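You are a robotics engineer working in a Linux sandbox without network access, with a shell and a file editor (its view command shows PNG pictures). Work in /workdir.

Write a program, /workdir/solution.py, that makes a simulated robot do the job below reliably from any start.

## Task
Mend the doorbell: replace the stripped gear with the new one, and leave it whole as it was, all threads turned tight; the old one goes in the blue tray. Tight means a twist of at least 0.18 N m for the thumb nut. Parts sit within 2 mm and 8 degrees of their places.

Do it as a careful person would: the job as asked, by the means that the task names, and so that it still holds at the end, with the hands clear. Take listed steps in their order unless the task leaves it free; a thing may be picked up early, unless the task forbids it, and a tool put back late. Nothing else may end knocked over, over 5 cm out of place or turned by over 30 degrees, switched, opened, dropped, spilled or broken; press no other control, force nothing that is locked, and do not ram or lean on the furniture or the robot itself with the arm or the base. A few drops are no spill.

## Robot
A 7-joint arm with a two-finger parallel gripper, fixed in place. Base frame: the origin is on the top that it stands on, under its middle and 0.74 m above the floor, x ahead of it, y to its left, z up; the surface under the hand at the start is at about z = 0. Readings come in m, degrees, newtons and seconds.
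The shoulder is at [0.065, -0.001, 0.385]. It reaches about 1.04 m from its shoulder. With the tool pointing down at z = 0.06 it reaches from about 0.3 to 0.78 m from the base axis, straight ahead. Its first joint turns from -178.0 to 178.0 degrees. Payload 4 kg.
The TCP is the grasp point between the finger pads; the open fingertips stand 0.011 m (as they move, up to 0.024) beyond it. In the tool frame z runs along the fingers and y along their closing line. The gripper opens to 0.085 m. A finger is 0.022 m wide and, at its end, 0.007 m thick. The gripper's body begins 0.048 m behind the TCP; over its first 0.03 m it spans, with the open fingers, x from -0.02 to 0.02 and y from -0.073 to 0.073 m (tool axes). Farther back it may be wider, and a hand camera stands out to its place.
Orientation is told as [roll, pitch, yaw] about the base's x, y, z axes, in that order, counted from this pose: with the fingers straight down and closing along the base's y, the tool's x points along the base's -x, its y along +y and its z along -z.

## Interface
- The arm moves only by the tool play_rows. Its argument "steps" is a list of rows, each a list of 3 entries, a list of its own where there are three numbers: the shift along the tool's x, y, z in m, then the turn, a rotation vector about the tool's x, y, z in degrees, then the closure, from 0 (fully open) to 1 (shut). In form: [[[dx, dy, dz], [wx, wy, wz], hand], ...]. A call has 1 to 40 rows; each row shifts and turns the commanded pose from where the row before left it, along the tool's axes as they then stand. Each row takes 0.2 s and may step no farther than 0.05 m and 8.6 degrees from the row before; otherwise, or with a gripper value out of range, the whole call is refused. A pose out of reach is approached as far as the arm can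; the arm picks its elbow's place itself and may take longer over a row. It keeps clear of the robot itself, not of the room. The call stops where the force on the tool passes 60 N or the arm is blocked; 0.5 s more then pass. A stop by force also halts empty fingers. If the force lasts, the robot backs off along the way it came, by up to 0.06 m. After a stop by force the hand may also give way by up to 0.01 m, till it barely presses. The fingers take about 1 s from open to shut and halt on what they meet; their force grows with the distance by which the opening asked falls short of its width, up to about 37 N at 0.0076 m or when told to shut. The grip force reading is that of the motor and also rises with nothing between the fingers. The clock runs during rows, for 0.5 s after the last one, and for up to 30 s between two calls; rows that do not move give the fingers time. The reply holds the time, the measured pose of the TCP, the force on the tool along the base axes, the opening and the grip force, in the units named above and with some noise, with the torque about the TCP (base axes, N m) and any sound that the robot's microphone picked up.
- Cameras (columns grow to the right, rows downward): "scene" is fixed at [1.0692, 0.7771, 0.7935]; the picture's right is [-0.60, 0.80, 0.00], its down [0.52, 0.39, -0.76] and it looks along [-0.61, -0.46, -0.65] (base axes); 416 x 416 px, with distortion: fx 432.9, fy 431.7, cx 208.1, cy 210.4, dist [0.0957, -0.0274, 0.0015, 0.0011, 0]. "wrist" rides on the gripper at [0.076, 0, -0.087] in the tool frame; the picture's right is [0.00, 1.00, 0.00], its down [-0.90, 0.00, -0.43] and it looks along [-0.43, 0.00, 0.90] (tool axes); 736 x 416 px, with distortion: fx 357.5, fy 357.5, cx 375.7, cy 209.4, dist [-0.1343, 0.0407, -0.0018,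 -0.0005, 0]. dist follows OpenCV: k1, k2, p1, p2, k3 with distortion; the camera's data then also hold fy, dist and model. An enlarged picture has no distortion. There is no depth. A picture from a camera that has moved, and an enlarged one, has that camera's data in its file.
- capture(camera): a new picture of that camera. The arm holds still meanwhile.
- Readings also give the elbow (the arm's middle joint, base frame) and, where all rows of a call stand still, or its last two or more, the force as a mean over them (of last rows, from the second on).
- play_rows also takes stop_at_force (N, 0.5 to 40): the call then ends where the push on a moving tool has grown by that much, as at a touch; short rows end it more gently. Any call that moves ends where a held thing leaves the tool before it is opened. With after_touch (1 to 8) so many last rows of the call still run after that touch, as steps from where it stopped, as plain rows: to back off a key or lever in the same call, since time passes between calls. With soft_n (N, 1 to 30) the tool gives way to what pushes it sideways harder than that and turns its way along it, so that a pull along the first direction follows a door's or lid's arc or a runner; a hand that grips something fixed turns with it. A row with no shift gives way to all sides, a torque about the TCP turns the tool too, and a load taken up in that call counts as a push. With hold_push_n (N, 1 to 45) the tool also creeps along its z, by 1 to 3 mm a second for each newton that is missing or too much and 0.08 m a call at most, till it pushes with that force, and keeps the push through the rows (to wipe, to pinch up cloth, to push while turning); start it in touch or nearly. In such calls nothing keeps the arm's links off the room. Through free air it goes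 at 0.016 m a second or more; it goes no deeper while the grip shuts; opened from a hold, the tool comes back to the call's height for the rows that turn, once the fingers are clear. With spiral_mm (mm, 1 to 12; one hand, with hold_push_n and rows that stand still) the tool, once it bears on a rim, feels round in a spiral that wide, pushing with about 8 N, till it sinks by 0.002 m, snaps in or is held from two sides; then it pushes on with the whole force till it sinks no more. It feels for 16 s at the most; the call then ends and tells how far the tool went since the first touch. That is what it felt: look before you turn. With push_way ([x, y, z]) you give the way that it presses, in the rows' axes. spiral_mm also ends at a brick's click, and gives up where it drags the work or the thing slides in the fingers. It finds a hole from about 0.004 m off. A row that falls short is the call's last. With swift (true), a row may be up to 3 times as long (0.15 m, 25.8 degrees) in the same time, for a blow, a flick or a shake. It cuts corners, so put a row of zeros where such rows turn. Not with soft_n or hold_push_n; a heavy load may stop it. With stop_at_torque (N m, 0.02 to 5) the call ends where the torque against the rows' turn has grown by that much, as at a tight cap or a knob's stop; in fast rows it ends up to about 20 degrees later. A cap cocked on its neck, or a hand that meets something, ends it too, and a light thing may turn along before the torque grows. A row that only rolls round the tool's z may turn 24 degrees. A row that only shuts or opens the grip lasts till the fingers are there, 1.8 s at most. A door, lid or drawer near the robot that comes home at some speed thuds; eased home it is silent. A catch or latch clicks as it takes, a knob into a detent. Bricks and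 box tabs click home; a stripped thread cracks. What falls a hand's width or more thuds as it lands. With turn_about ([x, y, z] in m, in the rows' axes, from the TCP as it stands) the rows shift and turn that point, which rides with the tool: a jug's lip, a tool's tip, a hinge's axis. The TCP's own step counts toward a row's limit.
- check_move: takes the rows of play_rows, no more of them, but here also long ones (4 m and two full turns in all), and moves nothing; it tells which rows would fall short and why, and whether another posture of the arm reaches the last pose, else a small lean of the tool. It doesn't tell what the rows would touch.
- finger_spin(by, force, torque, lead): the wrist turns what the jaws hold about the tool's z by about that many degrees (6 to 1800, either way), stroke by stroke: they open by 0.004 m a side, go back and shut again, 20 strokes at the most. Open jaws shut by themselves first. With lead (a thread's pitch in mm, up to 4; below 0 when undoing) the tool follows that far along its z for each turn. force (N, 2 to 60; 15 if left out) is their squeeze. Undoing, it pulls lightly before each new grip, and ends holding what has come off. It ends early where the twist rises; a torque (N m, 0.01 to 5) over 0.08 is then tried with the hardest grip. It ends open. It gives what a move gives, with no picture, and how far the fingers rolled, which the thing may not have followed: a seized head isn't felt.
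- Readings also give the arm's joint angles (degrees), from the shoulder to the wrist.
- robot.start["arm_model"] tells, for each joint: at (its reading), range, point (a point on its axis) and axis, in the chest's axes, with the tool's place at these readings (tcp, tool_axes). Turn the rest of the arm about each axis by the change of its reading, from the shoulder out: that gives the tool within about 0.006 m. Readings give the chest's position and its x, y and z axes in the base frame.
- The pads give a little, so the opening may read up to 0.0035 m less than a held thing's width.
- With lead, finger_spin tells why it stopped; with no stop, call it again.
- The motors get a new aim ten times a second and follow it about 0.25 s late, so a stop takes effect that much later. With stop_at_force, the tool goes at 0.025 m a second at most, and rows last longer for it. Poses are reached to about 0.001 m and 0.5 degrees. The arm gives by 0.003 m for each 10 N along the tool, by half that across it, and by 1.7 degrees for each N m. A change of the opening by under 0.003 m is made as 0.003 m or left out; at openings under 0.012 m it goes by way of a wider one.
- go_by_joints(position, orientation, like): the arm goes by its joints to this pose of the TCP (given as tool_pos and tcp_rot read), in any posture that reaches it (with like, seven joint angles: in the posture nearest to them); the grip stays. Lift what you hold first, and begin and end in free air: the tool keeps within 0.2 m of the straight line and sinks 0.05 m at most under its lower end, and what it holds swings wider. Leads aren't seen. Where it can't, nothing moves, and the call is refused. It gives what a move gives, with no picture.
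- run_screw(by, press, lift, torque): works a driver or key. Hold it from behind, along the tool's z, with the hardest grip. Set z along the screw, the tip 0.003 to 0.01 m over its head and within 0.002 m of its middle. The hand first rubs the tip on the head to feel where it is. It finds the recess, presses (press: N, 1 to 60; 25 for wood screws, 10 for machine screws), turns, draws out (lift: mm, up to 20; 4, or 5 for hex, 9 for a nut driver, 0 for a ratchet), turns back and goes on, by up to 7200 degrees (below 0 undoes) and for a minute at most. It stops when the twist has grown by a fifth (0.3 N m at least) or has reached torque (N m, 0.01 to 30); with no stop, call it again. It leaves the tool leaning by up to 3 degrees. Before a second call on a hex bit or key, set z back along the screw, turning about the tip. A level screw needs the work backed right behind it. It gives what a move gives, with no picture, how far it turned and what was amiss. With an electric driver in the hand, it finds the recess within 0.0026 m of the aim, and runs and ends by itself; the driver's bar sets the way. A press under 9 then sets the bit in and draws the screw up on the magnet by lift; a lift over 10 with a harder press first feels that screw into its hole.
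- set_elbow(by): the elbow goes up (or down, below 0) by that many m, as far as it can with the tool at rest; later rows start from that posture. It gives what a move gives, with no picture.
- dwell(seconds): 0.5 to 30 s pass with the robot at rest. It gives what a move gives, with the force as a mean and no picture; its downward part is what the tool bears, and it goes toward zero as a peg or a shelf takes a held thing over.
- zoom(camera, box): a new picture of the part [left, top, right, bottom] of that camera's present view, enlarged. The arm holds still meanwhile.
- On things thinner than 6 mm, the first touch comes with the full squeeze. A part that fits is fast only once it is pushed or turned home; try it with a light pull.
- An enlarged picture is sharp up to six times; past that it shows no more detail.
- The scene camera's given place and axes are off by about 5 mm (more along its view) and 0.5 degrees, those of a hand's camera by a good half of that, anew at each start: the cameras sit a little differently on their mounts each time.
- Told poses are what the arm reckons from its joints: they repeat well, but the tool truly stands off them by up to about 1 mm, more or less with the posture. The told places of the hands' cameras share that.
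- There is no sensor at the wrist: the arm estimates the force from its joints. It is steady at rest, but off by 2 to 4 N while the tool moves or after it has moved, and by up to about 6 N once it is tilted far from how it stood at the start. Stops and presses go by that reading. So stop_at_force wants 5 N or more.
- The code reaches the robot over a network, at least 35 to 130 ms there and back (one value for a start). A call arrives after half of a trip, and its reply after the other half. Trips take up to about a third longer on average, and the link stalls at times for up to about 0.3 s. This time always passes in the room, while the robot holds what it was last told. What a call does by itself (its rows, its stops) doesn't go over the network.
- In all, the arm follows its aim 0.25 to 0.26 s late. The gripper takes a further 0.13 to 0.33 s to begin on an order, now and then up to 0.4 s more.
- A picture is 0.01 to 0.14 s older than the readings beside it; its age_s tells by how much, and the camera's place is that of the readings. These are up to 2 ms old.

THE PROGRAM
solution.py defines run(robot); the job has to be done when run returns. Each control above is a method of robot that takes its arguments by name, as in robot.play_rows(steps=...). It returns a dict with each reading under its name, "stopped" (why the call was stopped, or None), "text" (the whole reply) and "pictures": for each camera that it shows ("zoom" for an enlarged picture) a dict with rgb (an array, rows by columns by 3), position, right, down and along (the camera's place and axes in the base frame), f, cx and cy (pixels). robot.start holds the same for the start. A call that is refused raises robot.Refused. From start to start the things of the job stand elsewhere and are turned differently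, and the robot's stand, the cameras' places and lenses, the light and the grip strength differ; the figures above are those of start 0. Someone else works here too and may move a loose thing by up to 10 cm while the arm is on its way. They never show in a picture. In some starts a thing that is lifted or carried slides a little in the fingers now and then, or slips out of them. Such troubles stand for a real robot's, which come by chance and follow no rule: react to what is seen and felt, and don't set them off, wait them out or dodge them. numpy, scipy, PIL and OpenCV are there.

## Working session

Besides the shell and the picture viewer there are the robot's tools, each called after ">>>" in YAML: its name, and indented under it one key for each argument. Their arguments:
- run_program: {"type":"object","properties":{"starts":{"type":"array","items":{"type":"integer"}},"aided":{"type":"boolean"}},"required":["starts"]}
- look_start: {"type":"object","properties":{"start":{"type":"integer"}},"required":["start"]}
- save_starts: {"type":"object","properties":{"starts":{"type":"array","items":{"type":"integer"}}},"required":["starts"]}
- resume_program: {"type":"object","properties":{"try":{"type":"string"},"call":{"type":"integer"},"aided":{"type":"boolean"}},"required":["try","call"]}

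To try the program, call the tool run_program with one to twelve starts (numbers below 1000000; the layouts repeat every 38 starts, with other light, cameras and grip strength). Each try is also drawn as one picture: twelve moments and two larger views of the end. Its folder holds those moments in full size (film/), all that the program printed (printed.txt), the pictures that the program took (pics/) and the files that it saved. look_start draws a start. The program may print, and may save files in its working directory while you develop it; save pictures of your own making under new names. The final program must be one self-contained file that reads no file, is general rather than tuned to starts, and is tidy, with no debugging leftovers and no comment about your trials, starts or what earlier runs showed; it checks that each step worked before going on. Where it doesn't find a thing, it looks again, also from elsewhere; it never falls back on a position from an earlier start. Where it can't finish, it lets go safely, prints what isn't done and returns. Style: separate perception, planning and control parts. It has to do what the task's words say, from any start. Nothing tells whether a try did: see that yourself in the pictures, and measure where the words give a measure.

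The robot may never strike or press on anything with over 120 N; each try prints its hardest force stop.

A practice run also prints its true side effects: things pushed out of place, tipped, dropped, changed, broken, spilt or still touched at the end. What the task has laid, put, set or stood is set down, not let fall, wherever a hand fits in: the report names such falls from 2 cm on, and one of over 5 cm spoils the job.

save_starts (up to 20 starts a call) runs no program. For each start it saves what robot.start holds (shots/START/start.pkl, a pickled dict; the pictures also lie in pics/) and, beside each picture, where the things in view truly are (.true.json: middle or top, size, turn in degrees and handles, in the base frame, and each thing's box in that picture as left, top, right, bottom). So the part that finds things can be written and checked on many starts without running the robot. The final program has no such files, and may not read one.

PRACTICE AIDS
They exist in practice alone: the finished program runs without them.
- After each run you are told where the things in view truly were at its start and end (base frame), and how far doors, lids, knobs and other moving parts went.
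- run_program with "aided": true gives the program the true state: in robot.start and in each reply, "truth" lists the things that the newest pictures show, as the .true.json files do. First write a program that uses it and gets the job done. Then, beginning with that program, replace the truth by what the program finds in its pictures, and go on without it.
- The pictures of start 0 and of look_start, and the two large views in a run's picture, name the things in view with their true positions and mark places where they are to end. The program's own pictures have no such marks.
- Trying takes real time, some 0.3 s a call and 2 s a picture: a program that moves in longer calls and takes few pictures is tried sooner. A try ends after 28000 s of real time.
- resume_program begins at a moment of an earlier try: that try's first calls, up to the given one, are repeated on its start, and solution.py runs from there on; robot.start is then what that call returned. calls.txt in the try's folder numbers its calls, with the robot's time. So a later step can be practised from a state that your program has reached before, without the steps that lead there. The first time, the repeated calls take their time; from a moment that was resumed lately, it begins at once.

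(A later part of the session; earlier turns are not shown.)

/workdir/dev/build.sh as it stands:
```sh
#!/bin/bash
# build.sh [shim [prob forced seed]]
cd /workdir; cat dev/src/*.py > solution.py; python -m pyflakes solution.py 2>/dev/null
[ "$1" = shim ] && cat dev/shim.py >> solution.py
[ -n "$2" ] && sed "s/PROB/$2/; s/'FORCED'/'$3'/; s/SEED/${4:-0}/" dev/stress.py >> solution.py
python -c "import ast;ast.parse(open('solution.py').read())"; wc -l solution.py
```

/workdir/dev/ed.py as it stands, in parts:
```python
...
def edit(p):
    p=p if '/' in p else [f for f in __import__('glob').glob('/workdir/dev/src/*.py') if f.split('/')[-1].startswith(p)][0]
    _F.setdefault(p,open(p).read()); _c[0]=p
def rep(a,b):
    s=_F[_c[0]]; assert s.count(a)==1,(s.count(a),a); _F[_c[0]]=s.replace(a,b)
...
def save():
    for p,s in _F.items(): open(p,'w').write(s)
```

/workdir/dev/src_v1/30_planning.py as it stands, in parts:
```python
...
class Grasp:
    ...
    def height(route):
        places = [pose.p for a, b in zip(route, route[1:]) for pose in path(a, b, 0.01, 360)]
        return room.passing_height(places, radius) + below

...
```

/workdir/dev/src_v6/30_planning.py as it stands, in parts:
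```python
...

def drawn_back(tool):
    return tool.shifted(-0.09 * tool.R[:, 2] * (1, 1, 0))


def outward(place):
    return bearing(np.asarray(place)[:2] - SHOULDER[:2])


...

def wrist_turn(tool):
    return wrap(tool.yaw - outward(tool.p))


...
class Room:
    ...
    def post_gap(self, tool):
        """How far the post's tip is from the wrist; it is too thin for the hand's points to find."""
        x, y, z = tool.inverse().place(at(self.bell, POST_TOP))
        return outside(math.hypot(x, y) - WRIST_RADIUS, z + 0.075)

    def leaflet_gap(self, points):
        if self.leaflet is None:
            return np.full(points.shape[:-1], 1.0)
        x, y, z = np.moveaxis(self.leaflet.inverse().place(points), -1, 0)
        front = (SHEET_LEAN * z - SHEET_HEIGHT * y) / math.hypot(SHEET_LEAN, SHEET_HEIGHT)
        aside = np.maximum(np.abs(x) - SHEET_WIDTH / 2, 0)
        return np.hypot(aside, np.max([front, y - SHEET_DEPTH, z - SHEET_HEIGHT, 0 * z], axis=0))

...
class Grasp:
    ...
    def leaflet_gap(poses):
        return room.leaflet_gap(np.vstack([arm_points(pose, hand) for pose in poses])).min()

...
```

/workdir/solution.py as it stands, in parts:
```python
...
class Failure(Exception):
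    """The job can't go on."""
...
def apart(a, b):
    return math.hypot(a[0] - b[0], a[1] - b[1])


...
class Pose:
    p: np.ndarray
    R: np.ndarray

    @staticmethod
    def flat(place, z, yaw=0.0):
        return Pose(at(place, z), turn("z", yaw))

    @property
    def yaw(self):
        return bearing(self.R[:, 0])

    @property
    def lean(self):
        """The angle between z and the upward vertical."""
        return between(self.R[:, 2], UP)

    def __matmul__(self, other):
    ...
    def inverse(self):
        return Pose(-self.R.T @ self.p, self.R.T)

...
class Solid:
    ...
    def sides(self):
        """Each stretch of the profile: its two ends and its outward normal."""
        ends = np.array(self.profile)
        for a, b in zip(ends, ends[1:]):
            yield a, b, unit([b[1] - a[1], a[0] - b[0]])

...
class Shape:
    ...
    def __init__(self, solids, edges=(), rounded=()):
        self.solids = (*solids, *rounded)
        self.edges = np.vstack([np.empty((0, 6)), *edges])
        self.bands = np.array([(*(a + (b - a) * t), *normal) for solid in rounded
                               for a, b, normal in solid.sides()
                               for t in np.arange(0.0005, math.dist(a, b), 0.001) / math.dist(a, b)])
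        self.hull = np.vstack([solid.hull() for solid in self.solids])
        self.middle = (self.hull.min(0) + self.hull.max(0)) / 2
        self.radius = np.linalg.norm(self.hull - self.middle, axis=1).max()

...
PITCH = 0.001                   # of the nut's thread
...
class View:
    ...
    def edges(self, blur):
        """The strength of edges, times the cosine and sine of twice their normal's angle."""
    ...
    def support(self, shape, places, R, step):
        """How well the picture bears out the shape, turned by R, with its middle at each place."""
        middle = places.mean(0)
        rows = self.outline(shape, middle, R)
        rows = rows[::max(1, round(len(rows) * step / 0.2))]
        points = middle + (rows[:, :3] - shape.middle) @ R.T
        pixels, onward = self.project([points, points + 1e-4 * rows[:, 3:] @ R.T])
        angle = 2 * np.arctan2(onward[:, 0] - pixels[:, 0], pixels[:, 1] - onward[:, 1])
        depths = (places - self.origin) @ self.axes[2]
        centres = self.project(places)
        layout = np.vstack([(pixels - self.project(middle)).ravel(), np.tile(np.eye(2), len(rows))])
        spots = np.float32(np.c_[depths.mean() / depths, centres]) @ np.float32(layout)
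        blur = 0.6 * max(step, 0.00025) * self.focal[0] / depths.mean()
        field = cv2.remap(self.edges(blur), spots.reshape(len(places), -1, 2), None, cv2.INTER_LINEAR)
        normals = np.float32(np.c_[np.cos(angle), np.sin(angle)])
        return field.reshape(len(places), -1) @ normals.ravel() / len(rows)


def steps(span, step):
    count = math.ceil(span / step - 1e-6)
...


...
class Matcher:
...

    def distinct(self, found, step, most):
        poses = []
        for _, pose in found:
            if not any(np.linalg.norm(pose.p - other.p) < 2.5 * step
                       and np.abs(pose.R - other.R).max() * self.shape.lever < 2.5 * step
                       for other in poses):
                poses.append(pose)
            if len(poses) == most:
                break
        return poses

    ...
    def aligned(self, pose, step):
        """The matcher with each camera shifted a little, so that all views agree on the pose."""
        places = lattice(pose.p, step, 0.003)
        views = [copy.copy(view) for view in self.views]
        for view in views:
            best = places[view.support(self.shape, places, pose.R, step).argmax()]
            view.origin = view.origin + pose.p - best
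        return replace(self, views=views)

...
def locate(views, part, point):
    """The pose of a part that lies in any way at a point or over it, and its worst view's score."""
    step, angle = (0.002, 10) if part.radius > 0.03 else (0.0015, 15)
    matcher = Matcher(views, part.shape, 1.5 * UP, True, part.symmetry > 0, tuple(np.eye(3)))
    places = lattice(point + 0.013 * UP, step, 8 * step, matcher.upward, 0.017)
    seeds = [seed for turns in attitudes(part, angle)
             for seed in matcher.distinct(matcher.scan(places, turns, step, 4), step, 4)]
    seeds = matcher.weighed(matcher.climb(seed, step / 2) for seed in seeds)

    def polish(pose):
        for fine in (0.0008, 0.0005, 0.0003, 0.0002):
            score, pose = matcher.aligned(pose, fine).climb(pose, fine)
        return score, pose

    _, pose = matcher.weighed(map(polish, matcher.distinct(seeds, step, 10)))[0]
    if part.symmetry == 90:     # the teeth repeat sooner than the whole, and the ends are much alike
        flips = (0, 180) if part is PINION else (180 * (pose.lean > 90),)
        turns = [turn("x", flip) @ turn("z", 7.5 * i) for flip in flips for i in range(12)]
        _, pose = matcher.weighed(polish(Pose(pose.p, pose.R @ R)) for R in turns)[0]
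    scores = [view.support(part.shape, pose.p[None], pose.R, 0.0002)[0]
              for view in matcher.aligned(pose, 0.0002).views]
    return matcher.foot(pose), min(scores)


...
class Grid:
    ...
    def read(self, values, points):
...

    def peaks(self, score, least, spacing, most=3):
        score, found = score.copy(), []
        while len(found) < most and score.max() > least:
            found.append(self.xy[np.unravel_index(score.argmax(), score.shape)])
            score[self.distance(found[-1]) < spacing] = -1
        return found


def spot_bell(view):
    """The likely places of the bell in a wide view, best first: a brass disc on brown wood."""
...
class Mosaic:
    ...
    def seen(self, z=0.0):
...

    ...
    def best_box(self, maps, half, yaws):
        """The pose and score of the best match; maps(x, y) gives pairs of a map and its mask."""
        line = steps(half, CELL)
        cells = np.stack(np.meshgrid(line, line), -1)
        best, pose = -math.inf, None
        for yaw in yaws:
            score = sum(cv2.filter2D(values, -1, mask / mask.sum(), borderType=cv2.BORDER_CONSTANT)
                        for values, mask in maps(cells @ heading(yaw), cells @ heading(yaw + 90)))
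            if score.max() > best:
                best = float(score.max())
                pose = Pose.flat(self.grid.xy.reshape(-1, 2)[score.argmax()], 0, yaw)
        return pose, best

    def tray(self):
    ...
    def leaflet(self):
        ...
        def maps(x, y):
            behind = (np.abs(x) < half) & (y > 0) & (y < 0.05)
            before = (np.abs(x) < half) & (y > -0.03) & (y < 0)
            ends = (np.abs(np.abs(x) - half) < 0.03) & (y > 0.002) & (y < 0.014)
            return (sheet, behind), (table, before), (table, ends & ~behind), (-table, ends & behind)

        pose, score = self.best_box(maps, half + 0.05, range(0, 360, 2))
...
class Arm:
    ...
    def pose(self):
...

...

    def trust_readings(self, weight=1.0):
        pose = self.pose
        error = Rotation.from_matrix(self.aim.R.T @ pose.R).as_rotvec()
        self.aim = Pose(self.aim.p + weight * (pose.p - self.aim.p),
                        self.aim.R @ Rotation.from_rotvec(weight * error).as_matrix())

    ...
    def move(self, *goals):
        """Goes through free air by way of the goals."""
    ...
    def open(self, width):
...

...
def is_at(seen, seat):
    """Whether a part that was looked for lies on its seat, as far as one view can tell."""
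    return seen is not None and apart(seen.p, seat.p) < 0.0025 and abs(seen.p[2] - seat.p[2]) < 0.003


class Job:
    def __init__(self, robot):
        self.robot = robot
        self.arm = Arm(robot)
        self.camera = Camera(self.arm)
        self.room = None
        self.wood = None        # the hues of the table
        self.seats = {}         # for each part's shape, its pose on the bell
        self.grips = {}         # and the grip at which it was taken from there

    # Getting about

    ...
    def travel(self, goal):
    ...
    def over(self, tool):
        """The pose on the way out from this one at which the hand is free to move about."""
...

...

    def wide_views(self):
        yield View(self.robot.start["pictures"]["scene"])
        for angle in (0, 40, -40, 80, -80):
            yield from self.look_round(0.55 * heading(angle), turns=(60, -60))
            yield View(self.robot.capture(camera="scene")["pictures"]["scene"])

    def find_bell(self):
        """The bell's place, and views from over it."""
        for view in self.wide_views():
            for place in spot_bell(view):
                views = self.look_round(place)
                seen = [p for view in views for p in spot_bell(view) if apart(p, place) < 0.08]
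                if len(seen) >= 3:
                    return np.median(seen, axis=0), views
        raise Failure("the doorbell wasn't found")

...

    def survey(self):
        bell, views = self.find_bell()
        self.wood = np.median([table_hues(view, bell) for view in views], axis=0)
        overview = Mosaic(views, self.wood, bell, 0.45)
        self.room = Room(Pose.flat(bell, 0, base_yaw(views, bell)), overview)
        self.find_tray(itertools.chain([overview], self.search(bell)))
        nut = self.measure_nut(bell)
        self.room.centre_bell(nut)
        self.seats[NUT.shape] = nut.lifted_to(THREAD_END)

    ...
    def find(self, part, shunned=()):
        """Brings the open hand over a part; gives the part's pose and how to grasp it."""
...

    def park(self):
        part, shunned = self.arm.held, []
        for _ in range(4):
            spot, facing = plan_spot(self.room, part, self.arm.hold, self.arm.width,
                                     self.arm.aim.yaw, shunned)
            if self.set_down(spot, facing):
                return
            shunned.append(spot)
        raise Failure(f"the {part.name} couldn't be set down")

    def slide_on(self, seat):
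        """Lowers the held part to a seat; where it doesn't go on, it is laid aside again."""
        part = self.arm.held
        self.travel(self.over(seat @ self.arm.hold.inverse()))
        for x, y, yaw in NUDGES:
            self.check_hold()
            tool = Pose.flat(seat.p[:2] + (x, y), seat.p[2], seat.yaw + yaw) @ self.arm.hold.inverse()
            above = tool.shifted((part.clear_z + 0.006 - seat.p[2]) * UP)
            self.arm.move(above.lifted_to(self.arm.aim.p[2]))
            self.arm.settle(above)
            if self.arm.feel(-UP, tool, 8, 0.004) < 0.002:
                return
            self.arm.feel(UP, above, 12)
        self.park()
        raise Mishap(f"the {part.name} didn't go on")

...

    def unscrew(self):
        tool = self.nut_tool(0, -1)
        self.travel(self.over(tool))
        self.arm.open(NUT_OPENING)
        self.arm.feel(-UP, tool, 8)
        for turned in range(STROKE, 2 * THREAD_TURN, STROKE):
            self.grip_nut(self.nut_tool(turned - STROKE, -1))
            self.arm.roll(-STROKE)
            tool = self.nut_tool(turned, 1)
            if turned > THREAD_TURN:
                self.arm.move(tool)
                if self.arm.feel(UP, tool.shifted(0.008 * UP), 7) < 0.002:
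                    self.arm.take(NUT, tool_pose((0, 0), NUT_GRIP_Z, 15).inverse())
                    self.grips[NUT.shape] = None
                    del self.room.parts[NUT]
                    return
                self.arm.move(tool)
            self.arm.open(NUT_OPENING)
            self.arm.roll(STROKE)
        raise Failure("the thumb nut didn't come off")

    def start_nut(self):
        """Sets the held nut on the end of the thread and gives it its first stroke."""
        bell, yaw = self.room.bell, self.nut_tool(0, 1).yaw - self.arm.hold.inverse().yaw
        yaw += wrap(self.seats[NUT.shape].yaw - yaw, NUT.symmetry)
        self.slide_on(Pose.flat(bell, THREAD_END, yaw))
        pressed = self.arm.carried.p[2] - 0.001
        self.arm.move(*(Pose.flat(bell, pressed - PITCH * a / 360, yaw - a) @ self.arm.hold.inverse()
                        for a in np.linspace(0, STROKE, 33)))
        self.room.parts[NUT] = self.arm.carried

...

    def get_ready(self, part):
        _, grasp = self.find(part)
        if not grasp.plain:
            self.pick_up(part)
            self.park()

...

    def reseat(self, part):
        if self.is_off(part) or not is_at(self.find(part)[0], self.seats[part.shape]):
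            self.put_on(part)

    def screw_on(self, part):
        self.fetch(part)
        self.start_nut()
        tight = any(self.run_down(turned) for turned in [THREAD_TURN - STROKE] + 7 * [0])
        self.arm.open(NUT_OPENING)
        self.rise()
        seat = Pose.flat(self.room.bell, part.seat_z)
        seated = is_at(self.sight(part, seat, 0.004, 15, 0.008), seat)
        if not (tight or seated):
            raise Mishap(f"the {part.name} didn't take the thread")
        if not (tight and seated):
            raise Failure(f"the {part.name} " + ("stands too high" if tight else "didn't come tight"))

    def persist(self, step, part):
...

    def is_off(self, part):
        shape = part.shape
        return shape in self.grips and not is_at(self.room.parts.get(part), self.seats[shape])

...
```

```bash
cd /workdir; cat > /tmp/e.py <<'EOF'
exec(open('/workdir/dev/ed.py').read())
edit('10')
rep('''        self.bands = np.array([(*(a + (b - a) * t), *normal) for solid in rounded
                               for a, b, normal in solid.sides()
                               for t in np.arange(0.0005, math.dist(a, b), 0.001) / math.dist(a, b)])
''','''        self.bands = np.array([     # (radius, z) and the normal, at each millimetre of profile
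            (*(a + (b - a) * t), *normal) for solid in rounded for a, b, normal in solid.sides()
            for t in np.arange(0.0005, math.dist(a, b), 0.001) / math.dist(a, b)])
''')
save()
edit('20')
rep('''        field = cv2.remap(self.edges(blur), spots.reshape(len(places), -1, 2), None, cv2.INTER_LINEAR)
''','''        spots = spots.reshape(len(places), -1, 2)
        field = cv2.remap(self.edges(blur), spots, None, cv2.INTER_LINEAR)
''')
rep("# the teeth repeat sooner than the whole, and the ends are much alike","# the teeth repeat sooner than the whole, and the ends look alike")
rep('''            return (sheet, behind), (table, before), (table, ends & ~behind), (-table, ends & behind)
''','''            return ((sheet, behind), (table, before),
                    (table, ends & ~behind), (-table, ends & behind))
''')
rep('''            best = places[view.support(self.shape, places, pose.R, step).argmax()]
            view.origin = view.origin + pose.p - best
''','''            seen = places[view.support(self.shape, places, pose.R, step).argmax()]
            view.origin = view.origin + pose.p - seen
''')
rep("        best, pose = -math.inf, None\n","        most, pose = -math.inf, None\n")
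rep('''            if score.max() > best:
                best = float(score.max())
''','''            if score.max() > most:
                most = float(score.max())
''')
rep("        return pose, best\n","        return pose, most\n")
rep('''    def distinct(self, found, step, most):
''','''    def distinct(self, found, step, most):
        """The first so many poses that differ from one another by more than a few steps."""
''')
rep('''    def peaks(self, score, least, spacing, most=3):
''','''    def peaks(self, score, least, spacing, most=3):
        """The places of the highest scores over least, a spacing apart, best first."""
''')
save()
edit('30')
rep("How far the post's tip is from the wrist; it is too thin for the hand's points to find.","How far the wrist is from the post's tip, which could slip between the hand's points.")
rep('''def outward(place):
''','''def outward(place):
    """The bearing of a place from the shoulder."""
''')
rep('''def wrist_turn(tool):
''','''def wrist_turn(tool):
    """How far the tool is turned from facing outward."""
''')
rep('''def drawn_back(tool):
''','''def drawn_back(tool):
    """A tilted tool, moved back at the same height."""
''')
rep('''    def leaflet_gap(self, points):
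        if''','''    def leaflet_gap(self, points):
        """How far points are from the leaflet and its stand."""
        if''')
save()
edit('40')
rep('''    @property
    def wound(self):''','''    def carrying(self, pose):
        """The tool's pose that brings the held part to this one."""
        return pose @ self.hold.inverse()

    @property
    def wound(self):''')
rep('''    def trust_readings(self, weight=1.0):
''','''    def trust_readings(self, weight=1.0):
        """Moves the reckoned aim toward the pose that the robot reports."""
''')
save()
edit('50')
rep('''    return seen is not None and apart(seen.p, seat.p) < 0.0025 and abs(seen.p[2] - seat.p[2]) < 0.003
''','''    return (seen is not None and apart(seen.p, seat.p) < 0.0025
            and abs(seen.p[2] - seat.p[2]) < 0.003)
''')
rep("self.travel(self.over(seat @ self.arm.hold.inverse()))","self.travel(self.over(self.arm.carrying(seat)))")
rep("tool = Pose.flat(seat.p[:2] + (x, y), seat.p[2], seat.yaw + yaw) @ self.arm.hold.inverse()","tool = self.arm.carrying(Pose.flat(seat.p[:2] + (x, y), seat.p[2], seat.yaw + yaw))")
rep("self.arm.move(*(Pose.flat(bell, pressed - PITCH * a / 360, yaw - a) @ self.arm.hold.inverse()","self.arm.move(*(self.arm.carrying(Pose.flat(bell, pressed - PITCH * a / 360, yaw - a))")
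rep('''        if not (tight and seated):
            raise Failure(f"the {part.name} " + ("stands too high" if tight else "didn't come tight"))
''','''        if not seated:
            raise Failure(f"the {part.name} stands too high")
        if not tight:
            raise Failure(f"the {part.name} didn't come tight")
''')
rep('''class Job:
    def __init__''','''class Job:
    """Joins perception, planning and control into the steps of the job."""

    def __init__''')
rep('''    def wide_views(self):
''','''    def wide_views(self):
        """Views in which to look for the bell: the fixed camera's, and the hand's from all over."""
''')
rep("seen = [p for view in views for p in spot_bell(view) if apart(p, place) < 0.08]","seen = [p for near in views for p in spot_bell(near) if apart(p, place) < 0.08]")
rep('''    def survey(self):
''','''    def survey(self):
        """Finds the bell, the tray and the leaflet, and maps the table round them."""
''')
rep('''    def park(self):
''','''    def park(self):
        """Sets the held part down on a free spot of the table."""
''')
rep('''    def unscrew(self):
''','''    def unscrew(self):
        """Turns the nut off stroke by stroke, and ends with it in the fingers."""
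''')
rep('''    def get_ready(self, part):
''','''    def get_ready(self, part):
        """Finds a loose part, and brings it nearer where it can't be taken squarely."""
''')
rep('''    def reseat(self, part):
''','''    def reseat(self, part):
        """Puts a part on again unless it is seen on its seat."""
''')
rep('''    def is_off(self, part):
''','''    def is_off(self, part):
        """Whether a part was taken from its seat and isn't known to be back on it."""
''')
save()
EOF
python /tmp/e.py; dev/build.sh; awk 'length>100{print FILENAME":"NR": "length}' solution.py; sed -n 50,100p dev/src/30_planning.py | head -5
```

```text
1858 solution.py


def wrist_turn(tool):
    """How far the tool is turned from facing outward."""
    return wrap(tool.yaw - outward(tool.p))
```

>>> run_program:
  starts: [200,201,202,203,204,205,206,207]
  aided: false

```text
start 200: the program ran to its end; ended at 707 s after 367 calls; force stops 0; side effects: none; picture: runs/046_start200/film.png
truly, at the start (base frame, m): new gear middle [0.687, -0.348, 0.004], turned -108.0 degrees; brass gong middle [0.566, -0.127, 0.059], turned 135.0 degrees; thumb nut middle [0.566, -0.127, 0.094], turned 135.0 degrees; scrap top [0.389, 0.021, 0.004], turned 131.0 degrees; leaflet middle [0.292, -0.223, 0.133], turned 118.0 degrees
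truly, at the end (base frame, m): brass gong middle [0.566, -0.127, 0.059], turned 134.0 degrees; thumb nut middle [0.566, -0.127, 0.094], turned -17.0 degrees; stripped gear middle [0.389, 0.023, 0.008], turned -152.0 degrees; scrap top [0.389, 0.021, 0.004], turned 131.0 degrees; leaflet middle [0.292, -0.223, 0.133], turned 118.0 degrees; blue tray middle [0.389, 0.021, 0.013], turned 131.0 degrees
Held up, as the new gear slipped out of the fingers.
The doorbell is mended.

start 201: the program ran to its end; ended at 715 s after 355 calls; force stops 0; side effects: none; picture: runs/046_start201/film.png
truly, at the start (base frame, m): new gear middle [0.629, 0.358, 0.004], turned -5.0 degrees; brass gong middle [0.49, 0.41, 0.059], turned -180.0 degrees; thumb nut middle [0.49, 0.41, 0.094], turned -180.0 degrees; scrap top [0.26, 0.39, 0.004], turned 176.0 degrees; blue tray middle [0.26, 0.39, 0.013], turned 176.0 degrees; maple block middle [-0.044, 0.465, 0.01], turned -90.0 degrees; walnut strip middle [-0.036, 0.31, 0.01], turned -89.0 degrees; maple block middle [-0.116, 0.465, 0.01], turned -89.0 degrees; walnut strip middle [-0.089, 0.31, 0.01], turned -89.0 degrees
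truly, at the end (base frame, m): brass gong middle [0.49, 0.411, 0.059], turned -180.0 degrees; thumb nut middle [0.49, 0.41, 0.094], turned 13.0 degrees; stripped gear middle [0.258, 0.39, 0.008], turned -107.0 degrees; scrap top [0.26, 0.39, 0.004], turned 176.0 degrees; blue tray middle [0.26, 0.39, 0.013], turned 176.0 degrees; leaflet middle [0.465, 0.074, 0.133], turned 178.0 degrees
Held up, as the new gear slipped out of the fingers.
Held up, as the striker slipped out of the fingers.
The doorbell is mended.

start 202: the program ran to its end; ended at 607 s after 315 calls; force stops 0; side effects: none; picture: runs/046_start202/film.png
truly, at the start (base frame, m): new gear middle [0.741, -0.309, 0.004], turned 134.0 degrees; brass gong middle [0.601, -0.163, 0.059], turned 135.0 degrees; thumb nut middle [0.601, -0.163, 0.094], turned 135.0 degrees; scrap top [0.424, -0.014, 0.004], turned 131.0 degrees; leaflet middle [0.392, -0.272, 0.133], turned 136.0 degrees; blue tray middle [0.424, -0.014, 0.013], turned 131.0 degrees
truly, at the end (base frame, m): brass gong middle [0.601, -0.163, 0.059], turned 135.0 degrees; thumb nut middle [0.601, -0.163, 0.094], turned -11.0 degrees; stripped gear middle [0.425, -0.013, 0.008], turned -152.0 degrees; scrap top [0.424, -0.014, 0.004], turned 131.0 degrees; leaflet middle [0.392, -0.272, 0.133], turned 136.0 degrees; blue tray middle [0.424, -0.014, 0.013], turned 131.0 degrees
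The doorbell is mended.

start 203: the program ran to its end; ended at 680 s after 358 calls; force stops 0; side effects: none; picture: runs/046_start203/film.png
truly, at the start (base frame, m): new gear middle [0.833, -0.397, 0.004], turned 130.0 degrees; brass gong middle [0.601, -0.163, 0.059], turned 135.0 degrees; thumb nut middle [0.601, -0.163, 0.094], turned 135.0 degrees; scrap top [0.424, -0.014, 0.004], turned 131.0 degrees; blue tray middle [0.424, -0.014, 0.013], turned 131.0 degrees; maple block middle [0.262, 0.254, 0.01], turned -135.0 degrees; maple block middle [0.211, 0.305, 0.01], turned -134.0 degrees; walnut strip middle [0.158, 0.139, 0.01], turned -134.0 degrees
truly, at the end (base frame, m): brass gong middle [0.601, -0.163, 0.059], turned 135.0 degrees; thumb nut middle [0.601, -0.163, 0.094], turned -47.0 degrees; stripped gear middle [0.424, -0.015, 0.008], turned -149.0 degrees; scrap top [0.424, -0.014, 0.004], turned 131.0 degrees; leaflet middle [0.351, -0.283, 0.133], turned 152.0 degrees; blue tray middle [0.424, -0.014, 0.013], turned 131.0 degrees
The doorbell is mended.

start 204: the program ran to its end; ended at 594 s after 309 calls; force stops 0; side effects: none; picture: runs/046_start204/film.png
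truly, at the start (base frame, m): new gear middle [0.729, -0.136, 0.004], turned -159.0 degrees; brass gong middle [0.53, -0.021, 0.059], turned 135.0 degrees; thumb nut middle [0.53, -0.021, 0.094], turned 135.0 degrees; scrap top [0.354, 0.127, 0.004], turned 131.0 degrees; leaflet middle [0.384, -0.169, 0.133], turned 137.0 degrees
truly, at the end (base frame, m): brass gong middle [0.53, -0.021, 0.059], turned 135.0 degrees; thumb nut middle [0.53, -0.021, 0.094], turned -47.0 degrees; stripped gear middle [0.352, 0.129, 0.008], turned -149.0 degrees; scrap top [0.354, 0.127, 0.004], turned 131.0 degrees; leaflet middle [0.384, -0.169, 0.133], turned 137.0 degrees; blue tray middle [0.354, 0.127, 0.013], turned 131.0 degrees
The doorbell is mended.

start 205: the program ran to its end; ended at 621 s after 315 calls; force stops 0; side effects: none; picture: runs/046_start205/film.png
truly, at the start (base frame, m): new gear middle [0.769, 0.445, 0.004], turned -123.0 degrees; brass gong middle [0.49, 0.41, 0.059], turned -180.0 degrees; thumb nut middle [0.49, 0.41, 0.094], turned -180.0 degrees; scrap top [0.26, 0.39, 0.004], turned 176.0 degrees; leaflet middle [0.345, 0.077, 0.133], turned 174.0 degrees; blue tray middle [0.26, 0.39, 0.013], turned 176.0 degrees
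truly, at the end (base frame, m): brass gong middle [0.49, 0.411, 0.059], turned 180.0 degrees; thumb nut middle [0.49, 0.41, 0.094], turned 27.0 degrees; stripped gear middle [0.261, 0.391, 0.008], turned -104.0 degrees; scrap top [0.26, 0.39, 0.004], turned 176.0 degrees; blue tray middle [0.26, 0.39, 0.013], turned 176.0 degrees; leaflet middle [0.345, 0.077, 0.133], turned 174.0 degrees
The doorbell is mended.

start 206: the program ran to its end; ended at 576 s after 304 calls; force stops 0; side effects: none; picture: runs/046_start206/film.png
truly, at the start (base frame, m): new gear middle [0.628, -0.27, 0.004], turned -113.0 degrees; brass gong middle [0.566, -0.127, 0.059], turned 135.0 degrees; thumb nut middle [0.566, -0.127, 0.094], turned 135.0 degrees; scrap top [0.389, 0.021, 0.004], turned 131.0 degrees; leaflet middle [0.327, -0.317, 0.133], turned 122.0 degrees; blue tray middle [0.389, 0.021, 0.013], turned 131.0 degrees
truly, at the end (base frame, m): brass gong middle [0.566, -0.127, 0.059], turned 135.0 degrees; thumb nut middle [0.566, -0.127, 0.094], turned -8.0 degrees; stripped gear middle [0.389, 0.021, 0.008], turned -152.0 degrees; scrap top [0.389, 0.021, 0.004], turned 131.0 degrees; blue tray middle [0.389, 0.021, 0.013], turned 131.0 degrees; leaflet middle [0.327, -0.317, 0.133], turned 122.0 degrees
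The doorbell is mended.

start 207: the program ran to its end; ended at 803 s after 432 calls; force stops 0; side effects: none; picture: runs/046_start207/film.png
truly, at the start (base frame, m): new gear middle [0.761, 0.352, 0.004], turned 36.0 degrees; brass gong middle [0.59, 0.41, 0.059], turned -180.0 degrees; thumb nut middle [0.59, 0.41, 0.094], turned -180.0 degrees; scrap top [0.36, 0.39, 0.004], turned 176.0 degrees; blue tray middle [0.36, 0.39, 0.013], turned 176.0 degrees; maple block middle [0.056, 0.465, 0.01], turned -90.0 degrees; walnut strip middle [0.064, 0.31, 0.01], turned -89.0 degrees; walnut strip middle [0.011, 0.31, 0.01], turned -89.0 degrees; maple block middle [-0.016, 0.465, 0.01], turned -89.0 degrees; walnut strip middle [-0.042, 0.31, 0.01], turned -89.0 degrees
truly, at the end (base frame, m): brass gong middle [0.589, 0.41, 0.059], turned 180.0 degrees; thumb nut middle [0.59, 0.41, 0.094], turned 27.0 degrees; blue tray middle [0.36, 0.39, 0.013], turned 176.0 degrees; leaflet middle [0.496, 0.121, 0.133], turned 159.0 degrees
Held up, as the stripped gear slipped out of the fingers.
Held up, as the new gear didn't go on.
The doorbell is mended.
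```

View /workdir/runs/046_start207/film.png

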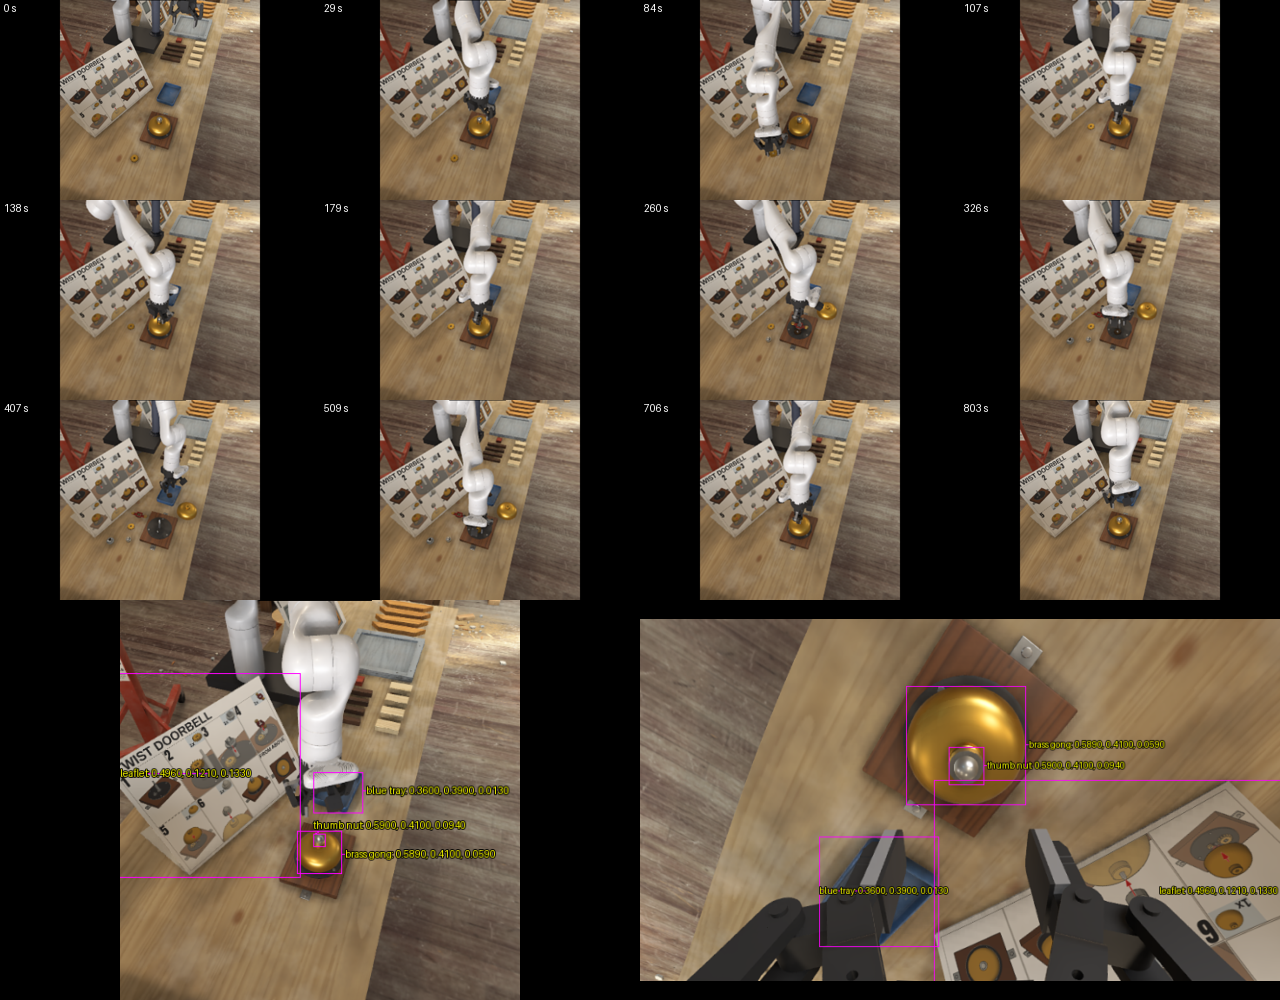

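```bash
cd /workdir; ls runs/046_start207 runs/046_start207/film; ls runs/046_start207/pics | grep png | tr '\n' ' '
```

```text
runs/046_start207:
calls.txt
film
film.png
pics
printed.txt
solution.py

runs/046_start207/film:
00_0s.png
01_29s.png
02_84s.png
03_107s.png
04_138s.png
05_179s.png
06_260s.png
07_326s.png
08_407s.png
09_509s.png
10_706s.png
11_803s.png
```

```bash
cd /workdir; cat > dev/sheet.py <<'EOF'
import sys,cv2,glob,numpy as np
d=sys.argv[1]; a,b=int(sys.argv[2]),int(sys.argv[3]); out=sys.argv[4] if len(sys.argv)>4 else 'dev/a.png'
fs=[f for f in sorted(glob.glob(d+'/pics/*.png')) if a<=int(f.split('/')[-1].split('_')[0])<=b]
ims=[]
for f in fs:
    im=cv2.resize(cv2.imread(f),(368,208)); cv2.putText(im,f.split('/')[-1][:-4],(4,16),0,0.55,(0,255,255),2); ims.append(im)
while len(ims)%4: ims.append(np.zeros_like(ims[0]))
cv2.imwrite(out,np.vstack([np.hstack(ims[i:i+4]) for i in range(0,len(ims),4)]))
EOF
python dev/sheet.py runs/046_start207 242 380
```

```text
(no output)
```

View /workdir/dev/a.png

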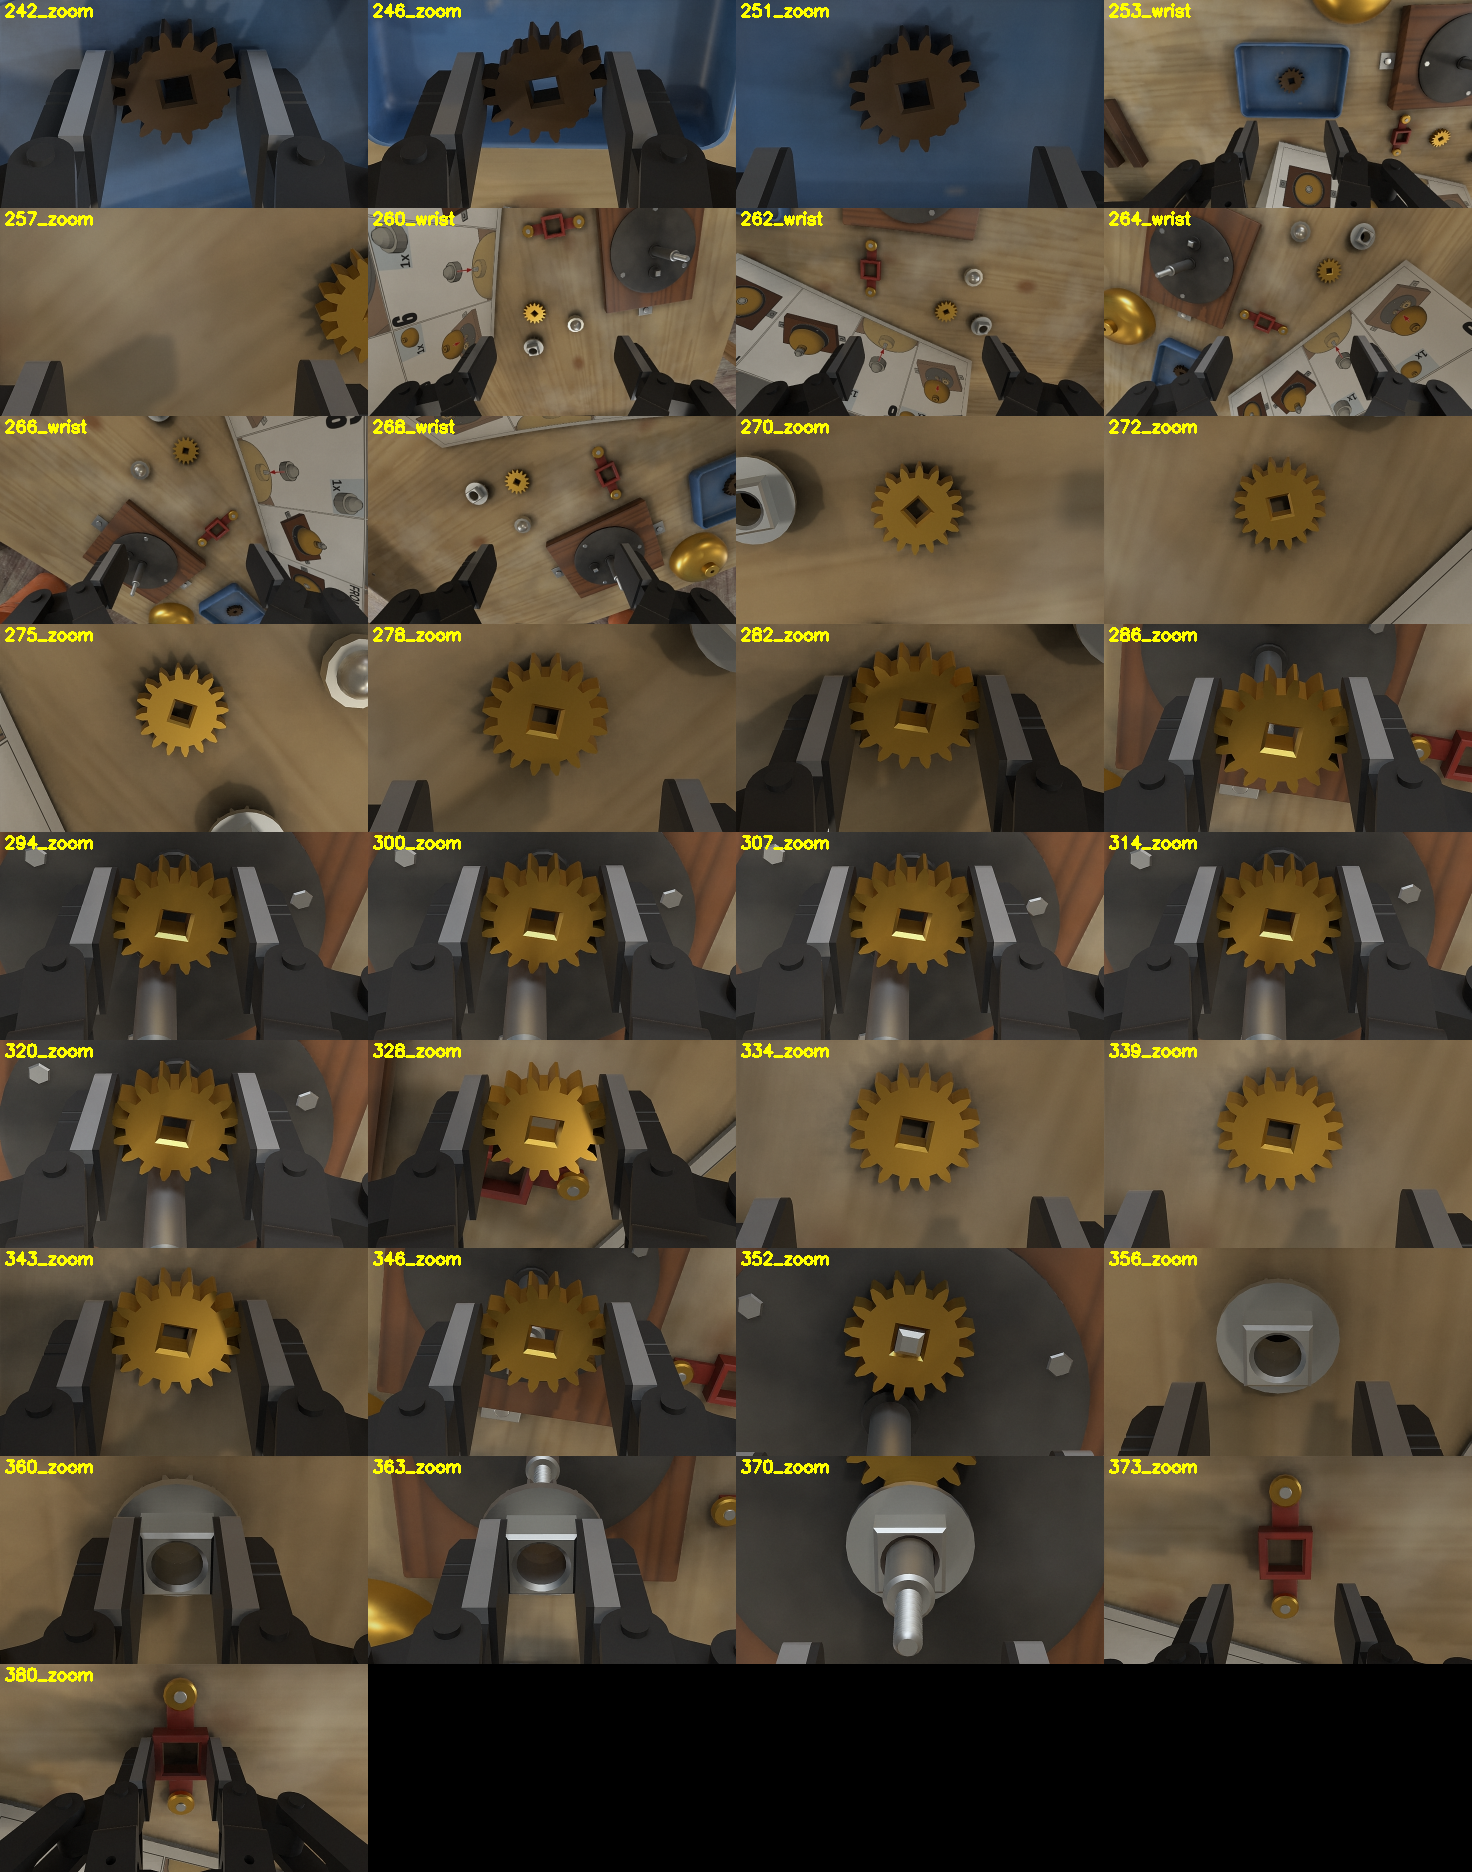

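```bash
cd /workdir; cp solution.py dev/final_a.py; rm -rf dev/src_v6; cp -r dev/src dev/src_v6; dev/build.sh shim
```

```text
1912 solution.py
```

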